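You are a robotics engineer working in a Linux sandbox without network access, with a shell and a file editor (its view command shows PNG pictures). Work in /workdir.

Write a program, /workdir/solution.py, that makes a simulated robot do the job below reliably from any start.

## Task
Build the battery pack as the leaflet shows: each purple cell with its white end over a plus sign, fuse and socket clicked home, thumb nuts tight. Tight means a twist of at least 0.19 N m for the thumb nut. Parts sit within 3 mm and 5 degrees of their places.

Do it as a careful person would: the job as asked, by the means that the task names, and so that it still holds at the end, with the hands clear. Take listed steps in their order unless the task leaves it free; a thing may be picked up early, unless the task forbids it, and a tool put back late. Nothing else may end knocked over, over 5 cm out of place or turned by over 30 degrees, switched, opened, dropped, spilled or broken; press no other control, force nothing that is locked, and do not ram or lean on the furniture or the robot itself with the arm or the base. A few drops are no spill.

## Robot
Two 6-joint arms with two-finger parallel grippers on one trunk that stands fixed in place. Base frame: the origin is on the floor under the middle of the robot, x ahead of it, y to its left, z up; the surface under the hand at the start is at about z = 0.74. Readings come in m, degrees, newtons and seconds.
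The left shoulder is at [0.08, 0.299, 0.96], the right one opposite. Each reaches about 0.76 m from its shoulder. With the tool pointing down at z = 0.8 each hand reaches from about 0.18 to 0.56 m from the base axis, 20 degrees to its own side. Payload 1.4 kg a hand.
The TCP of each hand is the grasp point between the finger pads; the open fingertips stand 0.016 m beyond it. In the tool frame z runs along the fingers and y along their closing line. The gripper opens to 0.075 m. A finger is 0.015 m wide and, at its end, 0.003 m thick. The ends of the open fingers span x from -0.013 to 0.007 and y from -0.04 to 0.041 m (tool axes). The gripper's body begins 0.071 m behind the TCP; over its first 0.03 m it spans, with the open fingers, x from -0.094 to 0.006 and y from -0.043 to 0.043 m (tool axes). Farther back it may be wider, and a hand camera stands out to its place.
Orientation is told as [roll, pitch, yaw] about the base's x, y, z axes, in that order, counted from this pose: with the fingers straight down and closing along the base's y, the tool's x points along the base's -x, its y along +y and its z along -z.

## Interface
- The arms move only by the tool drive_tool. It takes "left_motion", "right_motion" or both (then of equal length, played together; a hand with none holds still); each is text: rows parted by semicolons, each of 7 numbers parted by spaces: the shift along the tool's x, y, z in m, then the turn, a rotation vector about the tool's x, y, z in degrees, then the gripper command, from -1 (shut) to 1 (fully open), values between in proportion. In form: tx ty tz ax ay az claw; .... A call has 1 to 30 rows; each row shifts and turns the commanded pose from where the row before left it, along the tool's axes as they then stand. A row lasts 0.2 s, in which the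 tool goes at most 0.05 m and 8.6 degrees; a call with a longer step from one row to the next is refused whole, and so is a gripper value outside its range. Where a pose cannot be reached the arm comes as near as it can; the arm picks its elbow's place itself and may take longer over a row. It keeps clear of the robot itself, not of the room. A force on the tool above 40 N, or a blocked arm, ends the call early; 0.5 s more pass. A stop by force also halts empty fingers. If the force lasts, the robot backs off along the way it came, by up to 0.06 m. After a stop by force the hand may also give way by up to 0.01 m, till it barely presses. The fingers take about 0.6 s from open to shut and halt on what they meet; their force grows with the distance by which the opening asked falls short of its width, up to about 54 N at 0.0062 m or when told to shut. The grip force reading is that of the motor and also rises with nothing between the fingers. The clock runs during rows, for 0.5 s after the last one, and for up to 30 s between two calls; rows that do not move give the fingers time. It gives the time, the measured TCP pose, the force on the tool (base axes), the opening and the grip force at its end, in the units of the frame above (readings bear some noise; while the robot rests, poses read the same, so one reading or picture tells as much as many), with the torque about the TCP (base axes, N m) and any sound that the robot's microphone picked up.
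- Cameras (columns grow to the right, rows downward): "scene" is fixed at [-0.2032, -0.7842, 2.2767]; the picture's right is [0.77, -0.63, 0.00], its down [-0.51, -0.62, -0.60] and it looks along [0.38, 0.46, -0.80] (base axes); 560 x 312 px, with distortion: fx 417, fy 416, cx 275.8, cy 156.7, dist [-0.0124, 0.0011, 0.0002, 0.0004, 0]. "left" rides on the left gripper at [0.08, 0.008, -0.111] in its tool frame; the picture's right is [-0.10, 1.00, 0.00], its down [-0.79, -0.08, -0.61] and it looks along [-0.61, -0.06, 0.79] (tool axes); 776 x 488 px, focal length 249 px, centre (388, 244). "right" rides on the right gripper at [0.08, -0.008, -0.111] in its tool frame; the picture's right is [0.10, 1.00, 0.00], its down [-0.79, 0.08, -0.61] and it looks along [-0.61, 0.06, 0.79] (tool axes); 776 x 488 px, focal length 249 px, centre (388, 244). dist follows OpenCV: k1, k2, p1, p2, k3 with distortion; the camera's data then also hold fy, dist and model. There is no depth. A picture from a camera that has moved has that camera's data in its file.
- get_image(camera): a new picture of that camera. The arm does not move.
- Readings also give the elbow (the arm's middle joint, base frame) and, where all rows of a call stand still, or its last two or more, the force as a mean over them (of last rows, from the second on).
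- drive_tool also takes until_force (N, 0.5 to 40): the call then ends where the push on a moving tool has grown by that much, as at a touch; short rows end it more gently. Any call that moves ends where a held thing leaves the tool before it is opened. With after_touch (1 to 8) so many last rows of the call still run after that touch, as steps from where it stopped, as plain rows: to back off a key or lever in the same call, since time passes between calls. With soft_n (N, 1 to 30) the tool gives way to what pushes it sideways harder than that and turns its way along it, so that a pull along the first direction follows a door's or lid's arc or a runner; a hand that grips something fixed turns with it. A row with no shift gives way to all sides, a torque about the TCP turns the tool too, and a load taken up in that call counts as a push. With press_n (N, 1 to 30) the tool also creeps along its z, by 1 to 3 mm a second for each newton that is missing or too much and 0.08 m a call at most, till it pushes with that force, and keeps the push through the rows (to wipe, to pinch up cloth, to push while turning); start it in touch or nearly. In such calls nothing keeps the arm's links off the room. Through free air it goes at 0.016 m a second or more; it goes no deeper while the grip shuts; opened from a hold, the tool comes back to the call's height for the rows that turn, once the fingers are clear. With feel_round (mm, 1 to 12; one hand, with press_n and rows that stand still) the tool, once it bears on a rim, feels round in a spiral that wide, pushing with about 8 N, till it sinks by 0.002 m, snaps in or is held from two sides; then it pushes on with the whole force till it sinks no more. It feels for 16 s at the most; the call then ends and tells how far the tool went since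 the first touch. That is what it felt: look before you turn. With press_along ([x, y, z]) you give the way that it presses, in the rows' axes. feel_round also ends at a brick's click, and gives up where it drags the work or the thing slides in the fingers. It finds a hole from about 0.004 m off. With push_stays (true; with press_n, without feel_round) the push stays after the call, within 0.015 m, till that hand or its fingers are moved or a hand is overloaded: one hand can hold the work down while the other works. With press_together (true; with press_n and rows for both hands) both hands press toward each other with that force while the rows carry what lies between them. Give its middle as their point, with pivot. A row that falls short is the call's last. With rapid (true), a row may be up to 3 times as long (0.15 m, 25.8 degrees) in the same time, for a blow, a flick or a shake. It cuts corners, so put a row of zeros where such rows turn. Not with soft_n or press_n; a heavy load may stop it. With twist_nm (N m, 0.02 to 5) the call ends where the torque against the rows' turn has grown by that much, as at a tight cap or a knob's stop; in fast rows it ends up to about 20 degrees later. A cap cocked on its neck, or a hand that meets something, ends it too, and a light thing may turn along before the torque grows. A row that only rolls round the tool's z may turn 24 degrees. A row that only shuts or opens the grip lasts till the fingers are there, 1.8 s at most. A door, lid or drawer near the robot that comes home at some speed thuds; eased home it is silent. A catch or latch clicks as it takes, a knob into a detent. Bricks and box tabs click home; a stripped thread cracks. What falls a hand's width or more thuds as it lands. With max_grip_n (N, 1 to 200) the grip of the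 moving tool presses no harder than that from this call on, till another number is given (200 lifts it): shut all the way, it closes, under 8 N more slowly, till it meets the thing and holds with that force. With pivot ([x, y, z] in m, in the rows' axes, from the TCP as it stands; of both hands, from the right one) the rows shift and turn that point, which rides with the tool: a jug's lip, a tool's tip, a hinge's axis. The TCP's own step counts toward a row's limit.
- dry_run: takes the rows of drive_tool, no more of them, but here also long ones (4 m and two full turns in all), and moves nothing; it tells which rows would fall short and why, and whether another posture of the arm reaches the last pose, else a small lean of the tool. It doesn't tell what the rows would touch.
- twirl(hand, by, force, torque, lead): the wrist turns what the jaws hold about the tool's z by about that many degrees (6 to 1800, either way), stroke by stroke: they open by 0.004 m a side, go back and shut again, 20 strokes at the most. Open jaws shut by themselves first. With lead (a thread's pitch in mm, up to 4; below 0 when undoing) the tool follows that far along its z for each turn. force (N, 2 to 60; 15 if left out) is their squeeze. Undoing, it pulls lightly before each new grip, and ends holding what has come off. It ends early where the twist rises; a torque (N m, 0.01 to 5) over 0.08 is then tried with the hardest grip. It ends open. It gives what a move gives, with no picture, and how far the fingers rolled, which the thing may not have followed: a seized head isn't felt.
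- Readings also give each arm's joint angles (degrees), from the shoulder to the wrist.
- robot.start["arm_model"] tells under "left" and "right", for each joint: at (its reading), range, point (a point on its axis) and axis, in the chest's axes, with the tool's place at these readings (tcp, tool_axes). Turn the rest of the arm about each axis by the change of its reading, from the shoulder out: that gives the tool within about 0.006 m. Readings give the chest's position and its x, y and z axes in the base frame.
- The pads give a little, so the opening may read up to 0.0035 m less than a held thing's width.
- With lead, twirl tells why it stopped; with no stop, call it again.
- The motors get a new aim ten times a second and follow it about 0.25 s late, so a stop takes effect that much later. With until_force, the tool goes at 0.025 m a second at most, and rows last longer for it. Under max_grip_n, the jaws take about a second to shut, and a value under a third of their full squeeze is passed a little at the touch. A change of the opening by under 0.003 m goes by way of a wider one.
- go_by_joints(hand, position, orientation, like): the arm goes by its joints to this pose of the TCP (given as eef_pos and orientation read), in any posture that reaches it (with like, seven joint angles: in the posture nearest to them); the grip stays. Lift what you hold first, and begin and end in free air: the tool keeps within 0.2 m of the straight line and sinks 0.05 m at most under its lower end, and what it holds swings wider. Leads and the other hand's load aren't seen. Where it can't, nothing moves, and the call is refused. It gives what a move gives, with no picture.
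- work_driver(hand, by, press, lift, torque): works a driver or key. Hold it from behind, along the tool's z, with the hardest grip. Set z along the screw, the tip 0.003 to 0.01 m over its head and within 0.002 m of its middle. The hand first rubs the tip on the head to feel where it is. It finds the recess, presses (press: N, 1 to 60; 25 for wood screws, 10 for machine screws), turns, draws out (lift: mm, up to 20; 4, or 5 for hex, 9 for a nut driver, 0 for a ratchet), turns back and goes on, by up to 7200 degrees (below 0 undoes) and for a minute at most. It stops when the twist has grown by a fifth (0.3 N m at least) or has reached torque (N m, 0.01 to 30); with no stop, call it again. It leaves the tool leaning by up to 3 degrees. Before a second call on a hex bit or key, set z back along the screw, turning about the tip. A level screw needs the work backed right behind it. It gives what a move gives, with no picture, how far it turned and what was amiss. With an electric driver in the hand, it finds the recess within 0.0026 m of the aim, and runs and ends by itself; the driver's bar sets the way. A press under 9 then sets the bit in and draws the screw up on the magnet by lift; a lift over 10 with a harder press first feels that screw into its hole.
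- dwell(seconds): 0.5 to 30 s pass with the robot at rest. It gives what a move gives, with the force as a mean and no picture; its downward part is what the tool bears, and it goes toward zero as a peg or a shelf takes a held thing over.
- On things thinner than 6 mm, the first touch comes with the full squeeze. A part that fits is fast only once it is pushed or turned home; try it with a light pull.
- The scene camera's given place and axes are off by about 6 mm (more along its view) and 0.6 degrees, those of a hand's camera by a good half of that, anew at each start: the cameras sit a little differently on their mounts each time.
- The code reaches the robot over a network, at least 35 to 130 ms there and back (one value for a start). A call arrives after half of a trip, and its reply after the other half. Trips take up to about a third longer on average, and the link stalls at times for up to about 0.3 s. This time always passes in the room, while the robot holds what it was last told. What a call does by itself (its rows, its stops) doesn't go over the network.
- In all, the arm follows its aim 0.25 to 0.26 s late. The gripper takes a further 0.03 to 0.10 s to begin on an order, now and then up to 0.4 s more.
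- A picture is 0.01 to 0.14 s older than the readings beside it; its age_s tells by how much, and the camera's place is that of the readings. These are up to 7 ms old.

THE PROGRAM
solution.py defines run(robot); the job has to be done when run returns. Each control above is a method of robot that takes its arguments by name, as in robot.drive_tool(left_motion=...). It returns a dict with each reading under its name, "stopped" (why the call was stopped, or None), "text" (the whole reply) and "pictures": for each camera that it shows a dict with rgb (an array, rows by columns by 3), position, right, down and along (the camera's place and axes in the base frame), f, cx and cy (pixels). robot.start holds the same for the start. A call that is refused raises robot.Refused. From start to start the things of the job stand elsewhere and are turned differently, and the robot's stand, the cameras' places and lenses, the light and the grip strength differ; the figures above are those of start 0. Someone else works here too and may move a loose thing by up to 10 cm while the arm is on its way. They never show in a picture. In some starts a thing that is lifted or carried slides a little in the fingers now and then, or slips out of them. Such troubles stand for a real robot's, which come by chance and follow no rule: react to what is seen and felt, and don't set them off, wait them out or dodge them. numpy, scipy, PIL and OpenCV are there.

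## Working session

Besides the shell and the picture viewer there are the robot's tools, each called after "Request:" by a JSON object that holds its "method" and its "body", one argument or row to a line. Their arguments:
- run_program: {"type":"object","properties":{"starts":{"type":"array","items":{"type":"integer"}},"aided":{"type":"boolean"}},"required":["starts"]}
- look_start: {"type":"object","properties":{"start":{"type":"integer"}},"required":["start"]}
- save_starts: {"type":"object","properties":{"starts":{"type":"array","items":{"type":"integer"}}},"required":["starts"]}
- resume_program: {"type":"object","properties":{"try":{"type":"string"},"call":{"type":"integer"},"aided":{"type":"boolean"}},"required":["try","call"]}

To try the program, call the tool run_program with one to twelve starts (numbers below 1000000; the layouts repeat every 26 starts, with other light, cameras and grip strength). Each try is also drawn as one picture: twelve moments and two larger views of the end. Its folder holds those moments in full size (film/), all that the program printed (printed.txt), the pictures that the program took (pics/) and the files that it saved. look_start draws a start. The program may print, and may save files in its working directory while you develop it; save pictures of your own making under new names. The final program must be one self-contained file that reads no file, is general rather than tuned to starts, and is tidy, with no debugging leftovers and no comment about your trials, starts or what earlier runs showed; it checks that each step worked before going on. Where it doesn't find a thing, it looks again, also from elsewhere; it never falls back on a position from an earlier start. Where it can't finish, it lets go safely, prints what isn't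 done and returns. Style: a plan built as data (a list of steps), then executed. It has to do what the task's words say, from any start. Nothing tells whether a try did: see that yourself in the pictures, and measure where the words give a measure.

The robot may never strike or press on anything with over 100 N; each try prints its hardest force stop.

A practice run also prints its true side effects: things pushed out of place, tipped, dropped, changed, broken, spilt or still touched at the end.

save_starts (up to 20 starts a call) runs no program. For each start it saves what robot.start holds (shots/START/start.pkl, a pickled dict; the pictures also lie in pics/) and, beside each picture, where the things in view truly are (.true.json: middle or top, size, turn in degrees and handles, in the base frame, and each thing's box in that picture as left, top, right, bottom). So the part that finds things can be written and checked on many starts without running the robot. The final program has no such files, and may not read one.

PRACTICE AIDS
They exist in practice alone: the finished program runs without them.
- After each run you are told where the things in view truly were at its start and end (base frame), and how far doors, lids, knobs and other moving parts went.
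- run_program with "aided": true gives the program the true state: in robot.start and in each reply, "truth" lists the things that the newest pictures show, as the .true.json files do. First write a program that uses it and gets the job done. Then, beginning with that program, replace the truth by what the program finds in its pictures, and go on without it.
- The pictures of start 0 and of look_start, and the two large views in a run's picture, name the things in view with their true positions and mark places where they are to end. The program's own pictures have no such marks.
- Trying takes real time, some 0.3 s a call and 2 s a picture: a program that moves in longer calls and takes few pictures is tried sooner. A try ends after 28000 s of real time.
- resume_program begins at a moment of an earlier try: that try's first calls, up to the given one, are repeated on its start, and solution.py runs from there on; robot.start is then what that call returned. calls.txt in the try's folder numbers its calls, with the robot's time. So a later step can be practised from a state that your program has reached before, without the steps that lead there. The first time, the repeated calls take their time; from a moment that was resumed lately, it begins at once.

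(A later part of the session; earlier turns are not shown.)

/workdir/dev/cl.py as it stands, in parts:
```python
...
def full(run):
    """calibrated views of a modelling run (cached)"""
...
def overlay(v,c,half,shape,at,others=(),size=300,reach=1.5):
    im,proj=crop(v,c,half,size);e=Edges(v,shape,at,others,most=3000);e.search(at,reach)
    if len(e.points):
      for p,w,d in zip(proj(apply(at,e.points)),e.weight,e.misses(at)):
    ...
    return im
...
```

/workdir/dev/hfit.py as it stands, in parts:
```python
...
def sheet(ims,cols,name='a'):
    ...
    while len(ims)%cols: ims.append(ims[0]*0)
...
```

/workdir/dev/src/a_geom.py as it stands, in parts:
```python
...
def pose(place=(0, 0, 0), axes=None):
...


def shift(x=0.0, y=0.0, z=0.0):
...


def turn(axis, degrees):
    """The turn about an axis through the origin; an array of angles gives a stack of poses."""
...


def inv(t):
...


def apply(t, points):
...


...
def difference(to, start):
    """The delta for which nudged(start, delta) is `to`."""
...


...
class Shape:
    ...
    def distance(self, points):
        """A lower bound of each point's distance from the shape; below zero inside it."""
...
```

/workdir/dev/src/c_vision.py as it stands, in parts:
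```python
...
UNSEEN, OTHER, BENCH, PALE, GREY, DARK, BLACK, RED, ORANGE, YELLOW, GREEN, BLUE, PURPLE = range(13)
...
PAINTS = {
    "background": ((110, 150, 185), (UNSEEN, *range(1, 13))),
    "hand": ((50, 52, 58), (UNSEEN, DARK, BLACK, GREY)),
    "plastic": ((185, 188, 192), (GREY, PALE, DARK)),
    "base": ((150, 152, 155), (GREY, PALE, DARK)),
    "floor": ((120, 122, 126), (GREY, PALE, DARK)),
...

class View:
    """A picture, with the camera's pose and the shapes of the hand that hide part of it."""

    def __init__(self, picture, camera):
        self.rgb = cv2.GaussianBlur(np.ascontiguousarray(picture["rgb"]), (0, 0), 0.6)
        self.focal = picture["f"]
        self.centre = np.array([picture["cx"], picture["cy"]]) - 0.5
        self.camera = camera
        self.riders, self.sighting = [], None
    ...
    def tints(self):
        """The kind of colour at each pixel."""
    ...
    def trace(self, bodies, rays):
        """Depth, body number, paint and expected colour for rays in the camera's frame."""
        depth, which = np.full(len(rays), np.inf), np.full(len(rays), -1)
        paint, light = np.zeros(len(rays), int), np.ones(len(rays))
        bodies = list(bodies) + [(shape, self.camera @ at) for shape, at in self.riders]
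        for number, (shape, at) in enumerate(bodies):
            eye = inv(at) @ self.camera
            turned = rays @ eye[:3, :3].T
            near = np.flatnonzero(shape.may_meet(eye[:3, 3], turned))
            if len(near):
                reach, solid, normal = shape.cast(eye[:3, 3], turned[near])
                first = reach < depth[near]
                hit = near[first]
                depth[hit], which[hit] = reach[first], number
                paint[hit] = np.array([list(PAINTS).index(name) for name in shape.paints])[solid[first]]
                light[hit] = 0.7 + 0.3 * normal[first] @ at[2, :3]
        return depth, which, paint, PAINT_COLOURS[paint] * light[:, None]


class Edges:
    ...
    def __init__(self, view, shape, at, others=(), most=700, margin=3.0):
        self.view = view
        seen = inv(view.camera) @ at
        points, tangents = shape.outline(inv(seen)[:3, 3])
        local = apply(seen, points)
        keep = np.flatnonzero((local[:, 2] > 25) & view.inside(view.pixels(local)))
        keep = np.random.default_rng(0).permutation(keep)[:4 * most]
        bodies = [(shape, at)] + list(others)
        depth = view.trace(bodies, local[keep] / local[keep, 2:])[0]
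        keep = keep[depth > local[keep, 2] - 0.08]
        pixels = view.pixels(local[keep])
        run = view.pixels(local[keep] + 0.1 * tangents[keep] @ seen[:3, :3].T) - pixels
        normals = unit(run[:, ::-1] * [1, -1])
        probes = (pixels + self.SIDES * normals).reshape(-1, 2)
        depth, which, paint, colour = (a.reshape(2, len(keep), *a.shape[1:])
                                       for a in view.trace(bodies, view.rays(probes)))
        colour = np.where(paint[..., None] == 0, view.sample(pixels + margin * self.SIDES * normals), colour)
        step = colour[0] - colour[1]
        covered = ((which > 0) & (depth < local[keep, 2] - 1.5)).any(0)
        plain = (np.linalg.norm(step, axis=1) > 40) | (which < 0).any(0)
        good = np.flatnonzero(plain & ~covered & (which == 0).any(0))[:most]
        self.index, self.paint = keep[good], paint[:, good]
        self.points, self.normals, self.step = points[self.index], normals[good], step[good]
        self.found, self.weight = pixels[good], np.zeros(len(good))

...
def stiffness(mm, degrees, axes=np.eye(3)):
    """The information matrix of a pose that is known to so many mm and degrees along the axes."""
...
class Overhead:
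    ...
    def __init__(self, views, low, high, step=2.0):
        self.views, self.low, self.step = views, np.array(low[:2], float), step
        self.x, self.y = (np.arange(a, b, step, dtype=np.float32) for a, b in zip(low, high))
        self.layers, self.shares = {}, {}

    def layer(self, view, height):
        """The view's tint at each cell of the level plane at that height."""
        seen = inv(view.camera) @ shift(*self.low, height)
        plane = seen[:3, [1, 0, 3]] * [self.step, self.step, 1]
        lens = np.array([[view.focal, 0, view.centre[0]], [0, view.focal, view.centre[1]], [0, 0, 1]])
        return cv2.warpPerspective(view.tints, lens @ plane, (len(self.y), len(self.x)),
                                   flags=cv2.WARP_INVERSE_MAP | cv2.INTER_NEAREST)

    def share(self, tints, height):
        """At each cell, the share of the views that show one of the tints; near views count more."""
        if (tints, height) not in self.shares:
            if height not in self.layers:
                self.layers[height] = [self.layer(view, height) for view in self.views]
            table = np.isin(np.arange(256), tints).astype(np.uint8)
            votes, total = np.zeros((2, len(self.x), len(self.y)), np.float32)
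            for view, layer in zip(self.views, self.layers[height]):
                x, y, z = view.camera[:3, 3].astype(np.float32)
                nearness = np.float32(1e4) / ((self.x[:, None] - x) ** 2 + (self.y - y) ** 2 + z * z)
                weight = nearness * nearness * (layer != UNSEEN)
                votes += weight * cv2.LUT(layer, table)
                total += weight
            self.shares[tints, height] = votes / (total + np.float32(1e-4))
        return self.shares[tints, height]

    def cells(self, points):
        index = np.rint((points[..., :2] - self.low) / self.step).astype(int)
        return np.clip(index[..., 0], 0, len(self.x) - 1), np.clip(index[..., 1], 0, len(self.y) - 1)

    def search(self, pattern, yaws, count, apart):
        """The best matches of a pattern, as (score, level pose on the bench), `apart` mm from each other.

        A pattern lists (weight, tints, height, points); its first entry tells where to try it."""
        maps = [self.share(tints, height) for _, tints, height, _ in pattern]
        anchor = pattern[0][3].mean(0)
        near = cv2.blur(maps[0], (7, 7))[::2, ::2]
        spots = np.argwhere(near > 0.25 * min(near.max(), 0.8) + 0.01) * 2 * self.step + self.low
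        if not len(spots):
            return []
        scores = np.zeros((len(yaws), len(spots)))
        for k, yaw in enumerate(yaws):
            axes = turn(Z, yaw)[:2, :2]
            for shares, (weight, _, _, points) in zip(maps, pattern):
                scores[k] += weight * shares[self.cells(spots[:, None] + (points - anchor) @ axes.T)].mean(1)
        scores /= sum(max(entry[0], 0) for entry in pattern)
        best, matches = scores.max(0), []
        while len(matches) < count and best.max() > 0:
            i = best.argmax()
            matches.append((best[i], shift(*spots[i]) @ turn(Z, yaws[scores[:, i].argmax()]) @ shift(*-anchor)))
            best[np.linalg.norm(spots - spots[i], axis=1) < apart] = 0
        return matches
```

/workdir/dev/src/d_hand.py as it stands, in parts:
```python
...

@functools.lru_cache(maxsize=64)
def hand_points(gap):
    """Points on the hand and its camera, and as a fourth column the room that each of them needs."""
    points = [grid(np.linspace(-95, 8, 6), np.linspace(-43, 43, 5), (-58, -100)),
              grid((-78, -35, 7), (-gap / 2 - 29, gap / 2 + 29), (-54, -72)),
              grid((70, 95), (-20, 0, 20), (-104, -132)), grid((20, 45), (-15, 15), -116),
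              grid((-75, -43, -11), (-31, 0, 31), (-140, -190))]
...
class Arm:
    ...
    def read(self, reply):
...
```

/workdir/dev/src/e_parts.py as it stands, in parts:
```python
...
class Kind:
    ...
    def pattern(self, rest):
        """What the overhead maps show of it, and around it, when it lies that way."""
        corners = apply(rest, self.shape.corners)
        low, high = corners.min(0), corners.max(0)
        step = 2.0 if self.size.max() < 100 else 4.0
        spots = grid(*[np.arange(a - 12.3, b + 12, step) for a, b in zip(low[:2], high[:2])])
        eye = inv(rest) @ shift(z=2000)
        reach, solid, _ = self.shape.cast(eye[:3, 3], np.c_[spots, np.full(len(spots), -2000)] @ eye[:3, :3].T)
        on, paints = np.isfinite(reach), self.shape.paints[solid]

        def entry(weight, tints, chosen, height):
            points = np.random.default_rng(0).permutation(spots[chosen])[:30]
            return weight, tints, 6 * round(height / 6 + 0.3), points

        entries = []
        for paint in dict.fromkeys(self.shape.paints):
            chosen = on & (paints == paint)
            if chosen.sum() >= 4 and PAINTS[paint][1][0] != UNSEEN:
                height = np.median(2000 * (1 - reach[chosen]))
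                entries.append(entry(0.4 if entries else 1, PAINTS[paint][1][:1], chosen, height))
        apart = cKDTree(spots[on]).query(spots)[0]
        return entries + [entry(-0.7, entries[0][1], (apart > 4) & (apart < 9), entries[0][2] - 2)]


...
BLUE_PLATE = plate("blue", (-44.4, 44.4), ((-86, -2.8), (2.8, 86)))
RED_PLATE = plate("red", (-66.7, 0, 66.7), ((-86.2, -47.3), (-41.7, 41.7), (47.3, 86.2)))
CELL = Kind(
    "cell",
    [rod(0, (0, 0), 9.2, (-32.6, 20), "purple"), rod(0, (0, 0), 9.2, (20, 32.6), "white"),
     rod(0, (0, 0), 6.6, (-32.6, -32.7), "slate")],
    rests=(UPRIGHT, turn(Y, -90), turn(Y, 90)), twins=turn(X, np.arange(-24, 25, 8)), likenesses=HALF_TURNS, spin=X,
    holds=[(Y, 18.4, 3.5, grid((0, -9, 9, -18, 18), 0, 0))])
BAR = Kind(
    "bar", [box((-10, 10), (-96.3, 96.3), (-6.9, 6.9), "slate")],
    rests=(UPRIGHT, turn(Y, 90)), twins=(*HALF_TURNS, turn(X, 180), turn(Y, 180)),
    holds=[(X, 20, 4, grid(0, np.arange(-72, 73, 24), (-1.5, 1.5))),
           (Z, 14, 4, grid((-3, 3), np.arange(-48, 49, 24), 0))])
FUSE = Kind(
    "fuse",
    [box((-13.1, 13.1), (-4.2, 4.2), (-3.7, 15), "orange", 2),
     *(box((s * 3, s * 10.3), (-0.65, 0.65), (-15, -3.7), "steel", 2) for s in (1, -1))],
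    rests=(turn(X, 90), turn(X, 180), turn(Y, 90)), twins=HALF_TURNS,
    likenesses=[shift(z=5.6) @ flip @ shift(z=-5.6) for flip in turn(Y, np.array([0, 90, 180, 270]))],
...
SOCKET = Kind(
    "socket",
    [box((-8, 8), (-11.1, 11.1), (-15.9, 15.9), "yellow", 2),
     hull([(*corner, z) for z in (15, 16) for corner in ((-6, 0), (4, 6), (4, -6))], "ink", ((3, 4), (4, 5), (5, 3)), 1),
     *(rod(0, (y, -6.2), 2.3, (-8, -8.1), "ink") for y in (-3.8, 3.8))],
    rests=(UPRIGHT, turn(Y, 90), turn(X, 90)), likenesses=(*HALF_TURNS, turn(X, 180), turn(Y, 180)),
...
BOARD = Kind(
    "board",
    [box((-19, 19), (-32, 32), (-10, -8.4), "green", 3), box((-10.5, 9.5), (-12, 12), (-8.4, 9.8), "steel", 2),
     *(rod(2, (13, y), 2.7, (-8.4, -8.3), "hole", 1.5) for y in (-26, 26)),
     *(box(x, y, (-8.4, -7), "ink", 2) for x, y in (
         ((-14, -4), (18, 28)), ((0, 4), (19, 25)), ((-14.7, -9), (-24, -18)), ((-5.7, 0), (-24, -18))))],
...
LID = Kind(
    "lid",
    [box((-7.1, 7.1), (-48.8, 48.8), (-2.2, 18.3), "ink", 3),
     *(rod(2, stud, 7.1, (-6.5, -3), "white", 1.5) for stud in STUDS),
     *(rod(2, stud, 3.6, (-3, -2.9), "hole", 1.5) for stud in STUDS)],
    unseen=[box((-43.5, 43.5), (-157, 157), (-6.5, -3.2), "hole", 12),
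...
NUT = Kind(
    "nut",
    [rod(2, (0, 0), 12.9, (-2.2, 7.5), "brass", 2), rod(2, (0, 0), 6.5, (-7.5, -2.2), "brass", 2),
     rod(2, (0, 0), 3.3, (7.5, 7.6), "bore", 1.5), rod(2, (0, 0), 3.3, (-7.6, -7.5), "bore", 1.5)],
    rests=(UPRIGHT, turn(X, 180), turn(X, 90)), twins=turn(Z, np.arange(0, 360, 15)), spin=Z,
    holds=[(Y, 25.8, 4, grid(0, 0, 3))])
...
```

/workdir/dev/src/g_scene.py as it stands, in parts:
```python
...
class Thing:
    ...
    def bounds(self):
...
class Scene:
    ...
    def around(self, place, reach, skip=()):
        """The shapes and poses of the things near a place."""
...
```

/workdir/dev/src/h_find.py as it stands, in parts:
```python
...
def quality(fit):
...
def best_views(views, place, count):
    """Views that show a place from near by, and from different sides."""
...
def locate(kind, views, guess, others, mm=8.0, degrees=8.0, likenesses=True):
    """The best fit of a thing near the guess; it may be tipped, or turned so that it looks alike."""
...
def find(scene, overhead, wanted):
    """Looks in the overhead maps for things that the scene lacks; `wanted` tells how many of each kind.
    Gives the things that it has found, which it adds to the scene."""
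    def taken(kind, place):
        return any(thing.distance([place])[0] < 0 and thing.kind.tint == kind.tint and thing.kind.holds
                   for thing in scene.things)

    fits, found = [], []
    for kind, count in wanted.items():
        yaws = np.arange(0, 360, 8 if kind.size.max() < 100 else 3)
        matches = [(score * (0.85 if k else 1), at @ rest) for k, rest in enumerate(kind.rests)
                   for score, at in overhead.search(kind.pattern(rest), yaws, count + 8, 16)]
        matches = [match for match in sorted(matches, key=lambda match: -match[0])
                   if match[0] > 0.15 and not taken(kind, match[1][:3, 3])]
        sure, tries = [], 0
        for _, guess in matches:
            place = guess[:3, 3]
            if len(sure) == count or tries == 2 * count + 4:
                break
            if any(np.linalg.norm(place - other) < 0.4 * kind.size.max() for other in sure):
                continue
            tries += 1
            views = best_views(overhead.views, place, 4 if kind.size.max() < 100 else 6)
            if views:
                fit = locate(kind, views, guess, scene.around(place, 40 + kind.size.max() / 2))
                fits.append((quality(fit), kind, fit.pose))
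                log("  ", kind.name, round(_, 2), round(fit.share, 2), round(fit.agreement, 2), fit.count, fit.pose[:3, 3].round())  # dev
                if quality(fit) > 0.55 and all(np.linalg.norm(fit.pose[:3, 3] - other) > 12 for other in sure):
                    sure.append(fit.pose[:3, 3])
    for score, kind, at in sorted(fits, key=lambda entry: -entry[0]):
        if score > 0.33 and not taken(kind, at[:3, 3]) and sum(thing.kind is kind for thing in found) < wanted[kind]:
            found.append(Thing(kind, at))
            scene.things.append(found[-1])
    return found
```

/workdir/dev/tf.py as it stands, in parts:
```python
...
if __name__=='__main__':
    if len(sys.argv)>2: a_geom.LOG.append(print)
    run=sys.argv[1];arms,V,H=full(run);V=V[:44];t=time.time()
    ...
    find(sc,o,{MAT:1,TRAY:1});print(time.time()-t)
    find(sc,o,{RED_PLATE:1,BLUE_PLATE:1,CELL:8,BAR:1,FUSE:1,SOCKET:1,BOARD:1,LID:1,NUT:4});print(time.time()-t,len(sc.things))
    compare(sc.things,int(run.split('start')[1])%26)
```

```bash
cd /workdir/dev; python - <<'E'
p='src/c_vision.py';s=open(p).read()
a=s.index('    def layer(');b=s.index('    def cells(')
s=s[:a]+'''    def layer(self, view, height):
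        """The view's tint at each cell of the level plane at that height."""
        seen = inv(view.camera) @ shift(*self.low, height)
        plane = seen[:3, [1, 0, 3]] * [self.step, self.step, 1]
        lens = np.array([[view.focal, 0, view.centre[0]], [0, view.focal, view.centre[1]], [0, 0, 1]])
        return cv2.warpPerspective(view.tints, lens @ plane, (len(self.y), len(self.x)),
                                   flags=cv2.WARP_INVERSE_MAP | cv2.INTER_NEAREST)

    @functools.cached_property
    def weights(self):
        """For each view, how much it counts at each cell: the more, the steeper it looks down on it."""
        cameras = np.array([view.camera[:3, 3] for view in self.views], np.float32)
        return [np.rint(255 * (z * z / ((self.x[:, None] - x) ** 2 + (self.y - y) ** 2 + z * z)) ** 3).astype(np.uint8)
                for x, y, z in cameras]

    def share(self, tints, height):
        """At each cell, the share of the views that show one of the tints."""
        if height not in self.layers:
            votes = np.zeros((13, len(self.x) * len(self.y)), np.uint16)
            for view, weight in zip(self.views, self.weights):
                near = np.flatnonzero(weight > 1)
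                votes[self.layer(view, height).ravel()[near], near] += weight.ravel()[near]
            votes[UNSEEN] = 0
            self.layers[height] = (votes * (np.float32(255) / (votes.sum(0, np.float32) + 1))).astype(np.uint8)
        return self.layers[height][list(tints)].sum(0, np.float32).reshape(len(self.x), -1) / 255

'''+s[b:]
s=s.replace("self.layers, self.shares = {}, {}","self.layers = {}")
a=s.index('        near = cv2.blur(maps[0]');b=s.index('        best, matches =')
s=s[:a]+'''        near = cv2.blur(maps[0], (5, 5))[::2, ::2]
        spots = np.argwhere(near > 0.25 * min(near.max(), 0.8) + 0.01) * 2
        if not len(spots):
            return []
        border = int(200 / self.step)
        width = len(self.y) + 2 * border
        maps = [np.pad(shares, border).ravel() for shares in maps]
        scores = np.zeros((len(yaws), len(spots)), np.float32)
        for k, axes in enumerate(turn(Z, yaws)[:, :2, :2]):
            for shares, (weight, _, _, points) in zip(maps, pattern):
                offsets = np.rint((points - anchor) @ axes.T / self.step).astype(int) + border
                scores[k] += weight * shares[(offsets @ [width, 1])[:, None] + spots @ [width, 1]].mean(0)
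        scores /= sum(max(entry[0], 0) for entry in pattern)
        spots = spots * self.step + self.low
'''+s[b:]
s=s.replace("border = int(200 / self.step)","border = int(260 / self.step)")
s=s.replace("np.array([list(PAINTS).index(name) for name in shape.paints])[solid[first]]","paint_numbers(shape)[solid[first]]")
s=s.replace('''class View:''','''@functools.lru_cache(maxsize=64)
def paint_numbers(shape):
    return np.array([list(PAINTS).index(name) for name in shape.paints])


class View:''')
open(p,'w').write(s)
p='src/e_parts.py';s=open(p).read()
s=s.replace('''        return entries + [entry(-0.7, entries[0][1], (apart > 4) & (apart < 9), entries[0][2] - 2)]''','''        around = (apart > 4) & (apart < 11)
        ground = tuple({BENCH, PALE, BLACK} - {self.tint})
        return entries + [entry(-0.5, (self.tint,), around, entries[0][2] - 2), entry(0.4, ground, around, 0)]''')
open(p,'w').write(s)
p='src/h_find.py';s=open(p).read()
s=s.replace('''    def taken(kind, place):
        return any(thing.distance([place])[0] < 0 and thing.kind.tint == kind.tint and thing.kind.holds
                   for thing in scene.things)
''','''    def taken(kind, at, things):
        core = apply(at, kind.body.bounds.mean(0) + np.outer((0, -0.3, 0.3), kind.size * (kind.size == kind.size.max())))
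        return any(thing.kind.tint == kind.tint and bool(thing.kind.holds) == bool(kind.holds)
                   and thing.distance(core).min() < 0.5 for thing in things)
''')
s=s.replace("not taken(kind, match[1][:3, 3])]","not taken(kind, match[1], scene.things)]")
s=s.replace('''            if any(np.linalg.norm(place - other) < 0.4 * kind.size.max() for other in sure):
                continue''','''            if taken(kind, guess, sure):
                continue''')
s=s.replace('''quality(fit) > 0.55 and all(np.linalg.norm(fit.pose[:3, 3] - other) > 12 for other in sure):
                    sure.append(fit.pose[:3, 3])''','''quality(fit) > 0.65 and not taken(kind, fit.pose, sure):
                    sure.append(Thing(kind, fit.pose))''').replace("not taken(kind, at[:3, 3]) and","not taken(kind, at, scene.things) and")
open(p,'w').write(s)
E
export OMP_NUM_THREADS=1 OPENBLAS_NUM_THREADS=1; python -m cProfile -o /tmp/prof tf.py 015_start0 v; python -c "
import pstats;pstats.Stats('/tmp/prof').sort_stats('tottime').print_stats(14)" | tail -18 | cut -c1-150
```

```text
   mat 0.77 0.62 0.91 960 [ 571. -303.   -0.]
   tray 0.65 0.51 0.62 960 [466. 333.   0.]
   tray 0.61 0.2 0.79 960 [ 566. -289.   -0.]
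   tray 0.6 0.08 0.62 960 [ 565. -265.   -4.]
   tray 0.59 0.2 0.79 960 [ 566. -289.   -0.]
   tray 0.59 0.2 0.76 960 [ 558. -321.    1.]
   tray 0.58 0.38 0.47 948 [432. 329.   0.]
10.38343095779419
   red plate 0.63 0.76 0.65 960 [619. 312.  20.]
   blue plate 0.61 0.79 0.59 958 [663. 308.  21.]
   cell 0.92 0.86 0.79 378 [418. 391.  11.]
   cell 0.88 0.85 0.83 333 [498. 402.  12.]
   cell 0.88 0.88 0.83 351 [429. 307.  12.]
   cell 0.85 0.87 0.87 334 [509. 318.  12.]
   cell 0.84 0.1 0.11 325 [699.  -3.  31.]
   cell 0.84 0.15 0.11 350 [703.  83.  34.]
   cell 0.84 0.12 0.1 340 [714. 100.  35.]
   cell 0.84 0.14 0.13 327 [691.  11.  35.]
   cell 0.84 0.16 0.1 332 [685. -80.  35.]
   cell 0.84 0.12 0.13 290 [704.  29.  30.]
   cell 0.84 0.11 0.07 417 [698. -96.  30.]
   cell 0.84 0.14 0.09 351 [692. -11.  35.]
   cell 0.84 0.15 0.1 318 [696.  16.  35.]
   cell 0.84 0.1 0.07 355 [697. -42.  33.]
   cell 0.84 0.16 0.11 344 [712.  81.  32.]
   cell 0.84 0.11 0.12 330 [720.  -3.  34.]
   cell 0.84 0.09 0.09 361 [709.  45.  33.]
   cell 0.84 0.13 0.08 361 [716.  66.  32.]
   cell 0.84 0.07 0.08 315 [703. -74.  38.]
   cell 0.84 0.13 0.09 301 [711. -28.  35.]
   bar 0.68 0.69 0.52 678 [ 412. -271.    4.]
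   bar 0.62 0.6 0.45 664 [ 408. -292.    3.]
   bar 0.6 0.48 0.33 599 [ 396. -346.    1.]
   bar 0.59 0.58 0.46 617 [ 422. -229.    3.]
   bar 0.58 0.52 0.37 604 [ 403. -317.    1.]
   bar 0.57 0.24 0.71 673 [ 284. -529.    4.]
   fuse 0.63 0.82 0.8 367 [ 674. -126.    3.]
   socket 0.71 0.2 0.27 324 [ 544. -371.   16.]
   socket 0.71 0.64 0.72 421 [ 587. -346.   28.]
   board 0.6 0.69 0.66 640 [ 396. -231.   22.]
   lid 0.77 0.76 0.84 939 [382.  17.  17.]
   nut 0.92 0.74 0.96 295 [ 535. -374.   13.]
   nut 0.85 0.33 0.71 225 [ 593. -342.    9.]
   nut 0.84 0.76 0.88 337 [ 591. -412.   10.]
   nut 0.8 0.76 0.83 325 [492. -67.   7.]
   nut 0.79 0.86 0.82 304 [481.  -4.   7.]
24.776643991470337 18
frame [10.99  1.56] -0.18023280091004495
cell [ 0  3 -1] -179 | cell [  6 -40  -1] 179 | cell [ 0  2 -1] 179 | cell [-173  174    3] -49 | cell [ 0  3 -2] 179 | cell [  5 -40  -1] 179 | cell [-1  2 -1] 179 | cell [-19 129   3] -150 | red  [ 1  2 -1] 0 | blue [1 2 0] 0 | boar [-1 -1  1] -175 | bar [  0 -12  -3] -179 | lid [-1  0 -2] 0 | fuse [ 3 -1 -1] 179 | sock [-2 -1  6] 0 | nut [0 0 0] -35

   ncalls  tottime  percall  cumtime  percall filename:lineno(function)
       22    3.362    0.153    9.362    0.426 /workdir/dev/src/c_vision.py:301(search)
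     4973    2.131    0.000    2.706    0.001 /workdir/dev/src/a_geom.py:189(cast)
   118309    1.995    0.000    1.995    0.000 {method 'reduce' of 'numpy.ufunc' objects}
       82    1.342    0.016    5.146    0.063 /workdir/dev/src/c_vision.py:286(share)
       44    0.906    0.021    0.906    0.021 {imread}
     3188    0.838    0.000    5.715    0.002 /workdir/dev/src/c_vision.py:105(trace)
     1572    0.783    0.000    7.079    0.005 /workdir/dev/src/c_vision.py:129(__init__)
     2532    0.769    0.000    1.954    0.001 /workdir/dev/src/c_vision.py:178(search)
      844    0.731    0.001    1.066    0.001 /workdir/dev/src/c_vision.py:154(tints_agree)
     8780    0.591    0.000    1.427    0.000 /workdir/dev/src/a_geom.py:184(may_meet)
      352    0.529    0.002    0.529    0.002 {warpPerspective}
       44    0.523    0.012    2.801    0.064 /workdir/dev/src/c_vision.py:71(tints)
    32834    0.486    0.000    0.496    0.000 /workdir/dev/src/a_geom.py:57(apply)
```

```bash
cd /workdir/dev; python - <<'E'
p='src/e_parts.py';s=open(p).read()
s=s.replace('''            chosen = on & (paints == paint)
            if chosen.sum() >= 4 and PAINTS[paint][1][0] != UNSEEN:''','''            chosen = on & (paints == paint)
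            if not entries and chosen.sum() < 4:
                entries.append(entry(1, (self.tint,), on, high[2] / 2))
            elif chosen.sum() >= 4 and PAINTS[paint][1][0] != UNSEEN:''')
open(p,'w').write(s)
p='src/c_vision.py';s=open(p).read()
s=s.replace('''        keep = np.random.default_rng(0).permutation(keep)[:4 * most]
''','''        runs = np.abs(tangents[keep]).argmax(1)
        rare_first = np.random.default_rng(0).random(len(keep)) * np.bincount(runs, minlength=3)[runs]
        keep = keep[np.argsort(rare_first)[:4 * most]]
''')
open(p,'w').write(s)
s=open('tf.py').read().replace("{RED_PLATE:1,BLUE_PLATE:1,CELL:8,BAR:1,FUSE:1,SOCKET:1,BOARD:1,LID:1,NUT:4});","{RED_PLATE:1,BLUE_PLATE:1,CELL:8,FUSE:1,SOCKET:1,BOARD:1,NUT:4});find(sc,o,{BAR:1,LID:1});")
s+='''    ims=[]
    for t in sc.things:
        if t.kind.name in sys.argv[3:]:
            W=best_views(V,t.place,4);oth=sc.around(t.place,100,[t]);f=locate(t.kind,W,t.pose,oth,3,3,False);print(t.kind.name,t.pose[:3],[(a[:3,3]-t.place).round(1) for a in f.own])
            ims+=[overlay(v,t.place,np.array([.75,.55])*max(t.kind.size.max(),50),t.kind.shape,a,oth,300) for v,a in zip(W,f.own)]
    if ims: sheet(ims,4)
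'''
s=s.replace("if len(sys.argv)>2:","if sys.argv[2:3]==['v']:");open('tf.py','w').write(s)
E
export OMP_NUM_THREADS=1 OPENBLAS_NUM_THREADS=1; python tf.py 015_start0 q socket bar board tray & python tf.py 015_start2 > /tmp/o4; wait; cat /tmp/o4
```

```text
8.98015570640564
25.10905122756958 22
frame [11.11  2.56] -0.18773076250147638
cell [ 0  2 -1] -179 | cell [ 0  1 -1] 179 | cell [ 0  1 -1] 179 | cell [ 2  1 -1] 179 | cell [ 0  2 -2] 179 | cell [-1  0 -1] -179 | cell [-1  1 -1] 179 | cell [ 0  0 -2] 0 | red  [ 1  1 -1] 0 | blue [1 1 0] 0 | boar [-1 -2  1] -176 | bar [ 0 -4  0] -179 | lid [-1  0 -2] 0 | fuse [ 3 -1 -1] 179 | sock [-2 -2  6] -179 | nut [ 0 -1  0] -35
tray [[ -0.99   0.14  -0.   465.5 ]
 [ -0.14  -0.99  -0.   333.12]
 [ -0.    -0.     1.     0.5 ]] [array([ 0.7,  0.8, -0.1]), array([-0.1,  0.1,  0.4]), array([-0.1,  0.8,  0.5]), array([ 0.1, -1.4, -0.7])]
socket [[  -0.2    -0.06    0.98  587.12]
 [  -0.98    0.     -0.21 -346.13]
 [   0.01   -1.     -0.06   28.15]] [array([-0.1, -0.7,  1.6]), array([-0.8,  0.4,  0.7]), array([-0.4, -0.3,  1. ]), array([-0.5,  0.8,  0.2])]
board [[   0.87   -0.3    -0.39  396.03]
 [   0.35    0.94    0.06 -231.33]
 [   0.34   -0.19    0.92   22.18]] [array([ 0.7, -1.3,  0.3]), array([ 0.8, -0.1,  0.4]), array([-1. ,  1.2, -1.5]), array([-0.8,  0.4,  0.3])]
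bar [[   0.97    0.22   -0.03  412.6 ]
 [  -0.22    0.98    0.01 -262.83]
 [   0.03    0.      1.      7.26]] [array([ 1. ,  1.8, -0.6]), array([ 1.4,  1.4, -1.4]), array([ 1. ,  2.1, -0.8]), array([-0. ,  3.2, -2.6])]
10.766704559326172
46.4903519153595 22
frame [ 3.79 -0.3 ] -0.12651132080537977
cell [-4  0  8] 179 | cell [-5  1  6] 179 | cell [0 2 0] 179 | cell [ 1  1 -2] 178 | cell [ 3  4 -6] -178 | cell [-1  2  1] 179 | cell [-1  2  1] -179 | cell [ 0  1 -2] 179 | red  [ 2  1 -1] 179 | blue [2 0 0] 0 | boar [-4 -2  3] -179 | bar [-1 -1 -1] 0 | lid [  87 -248    3] 93 | fuse [ 8 -2 -6] -162 | sock [ 2 -5 -4] 4 | nut [-2 -2  0] -40
```

View /workdir/v/a.png

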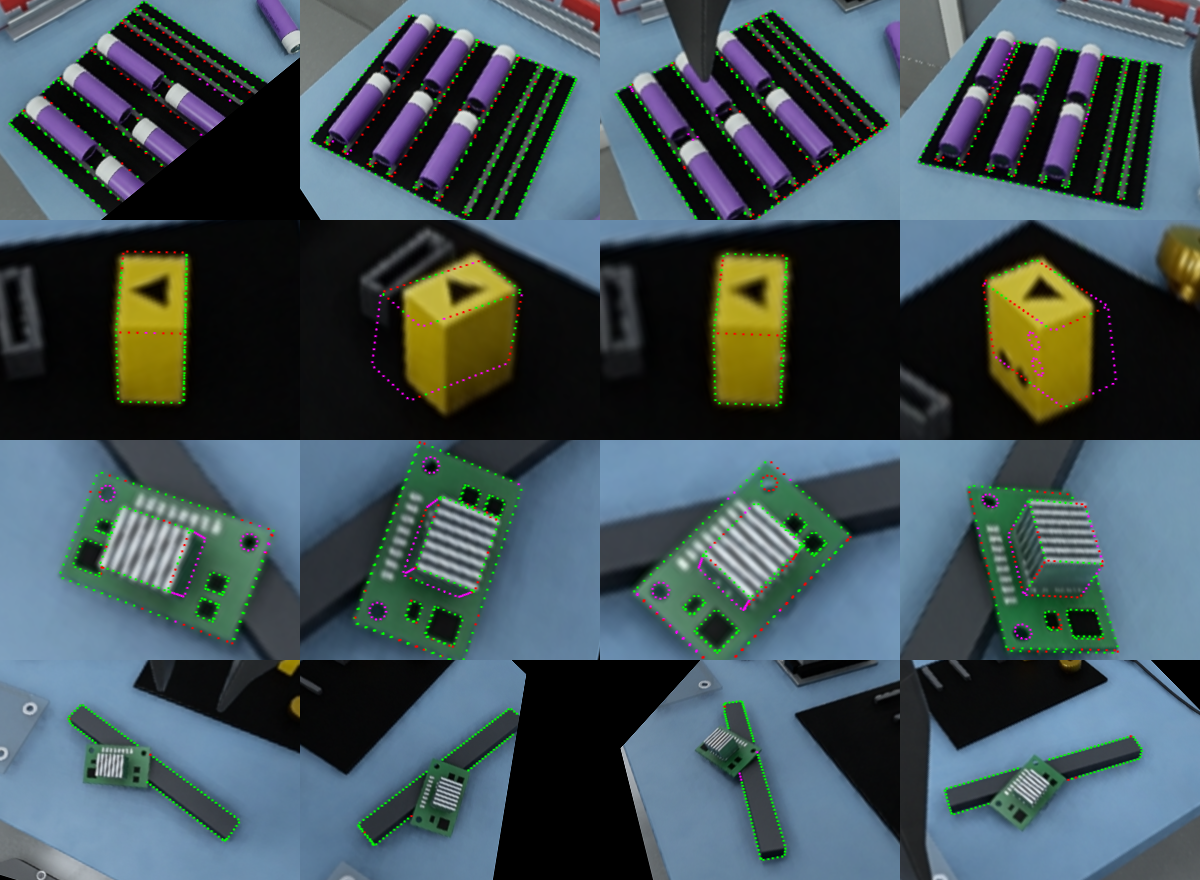

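```bash
cd /workdir/dev; cat > q.py <<'E'
from cl import *
arms,V,H=full('015_start2')
print([(v.n,v.sighting is not None) for v in V if v.sighting is None],V[0].focal,V[-1].focal)
ims=[]
for k in(5,38):
    v=V[k];f=Fit([v],HOUSING,H,stiffness(3,1),reaches=(4,3,1.5));print(f.share,difference(f.pose,H)*[1,1,1,57,57,57])
    ims+=[v.rgb[::-1,::-1],PAL[v.tints][::-1,::-1]]
sheet(ims,2)
E
python q.py;python tf.py 015_start2 v | grep -v "nut\|tray" | head -50 | tr '\n' ';' | tr -s ' '
```

```text
[(2, False), (16, False), (33, False), (39, False), (41, False), (43, False), (73, False)] 249.2 249.2
0.5829752543431664 [ 0.27 -0.34 -0.38 -0.09  0.04 -0.05]
0.6418607440742516 [-0.13  0.09  0.06 -0.03  0.01 -0.08]
 mat 0.6 0.1 0.41 955 [ 547. -272. -5.]; mat 0.57 0.12 0.56 960 [ 541. -298. -2.]; mat 0.56 0.33 0.75 960 [ 544. -303. 5.]; mat 0.56 0.29 0.61 854 [ 527. -253. -0.]; mat 0.55 0.42 0.43 755 [433. 301. 2.]; mat 0.55 0.08 0.44 950 [ 542. -279. -1.];9.948057651519775; red plate 0.63 0.69 0.65 960 [636. 308. 20.]; blue plate 0.58 0.17 0.12 946 [ 454. -694. 5.]; blue plate 0.58 0.17 0.15 960 [ 440. -694. 7.]; blue plate 0.57 0.17 0.13 950 [ 429. -692. 10.]; blue plate 0.57 0.22 0.1 945 [ 401. -685. 17.]; blue plate 0.56 0.72 0.38 960 [680. 301. 21.]; blue plate 0.55 0.13 0.11 951 [ 481. -685. 18.]; cell 0.85 0.74 0.55 396 [402. 336. 14.]; cell 0.85 0.71 0.55 364 [484. 374. 13.]; cell 0.83 0.54 0.56 408 [388. 439. 3.]; cell 0.82 0.76 0.58 389 [400. 294. 14.]; cell 0.82 0.75 0.53 373 [480. 290. 13.]; cell 0.81 0.79 0.68 370 [473. 224. 12.]; cell 0.8 0.62 0.82 349 [340. 197. 7.]; cell 0.8 0.72 0.59 334 [478. 332. 19.]; cell 0.62 0.73 0.58 345 [479. 372. 21.]; cell 0.61 0.1 0.1 360 [411. 443. 18.]; cell 0.59 0.78 0.5 370 [401. 337. 13.]; cell 0.59 0.68 0.33 354 [455. 334. 15.];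 cell 0.58 0.52 0.55 379 [387. 438. 6.]; cell 0.58 0.77 0.51 359 [402. 337. 12.]; cell 0.51 0.24 0.12 345 [368. 318. 31.]; cell 0.49 0.27 0.29 401 [372. 437. 20.]; cell 0.47 0.34 0.35 363 [452. 340. 32.]; cell 0.46 0.39 0.33 227 [456. 375. 10.]; cell 0.46 0.2 0.1 318 [374. 291. 39.]; cell 0.45 0.22 0.32 367 [393. 436. 37.]; fuse 0.78 0.0 0.0 0 [ 560. -287. 4.]; fuse 0.52 0.51 0.65 177 [ 555. -283. 6.]; fuse 0.45 0.49 0.6 248 [ 551. -291. 6.]; fuse 0.44 0.0 0.0 0 [ 572. -287. 4.]; fuse 0.43 0.58 0.78 205 [ 569. -290. 4.]; socket 0.72 0.26 0.35 383 [ 514. -306. 19.]; socket 0.71 0.2 0.44 337 [ 520. -206. 13.]; socket 0.71 0.38 0.5 338 [ 563. -361. 18.]; socket 0.71 0.24 0.42 332 [ 522. -253. 16.]; socket 0.69 0.3 0.51 253 [ 518. -253. 5.]; socket 0.69 0.23 0.44 280 [ 503. -304. 16.]; board 0.5 0.54 0.52 571 [ 566. -410. 16.]; board 0.43 0.14 0.13 496 [ 540. -389. 10.]; board 0.4 0.12 0.11 640 [ 542. -398. 30.]; board 0.39 0.21 0.27 595 [ 559. -391. 11.]; board 0.37 0.21 0.26 432 [ 585. -402. 1.];
```

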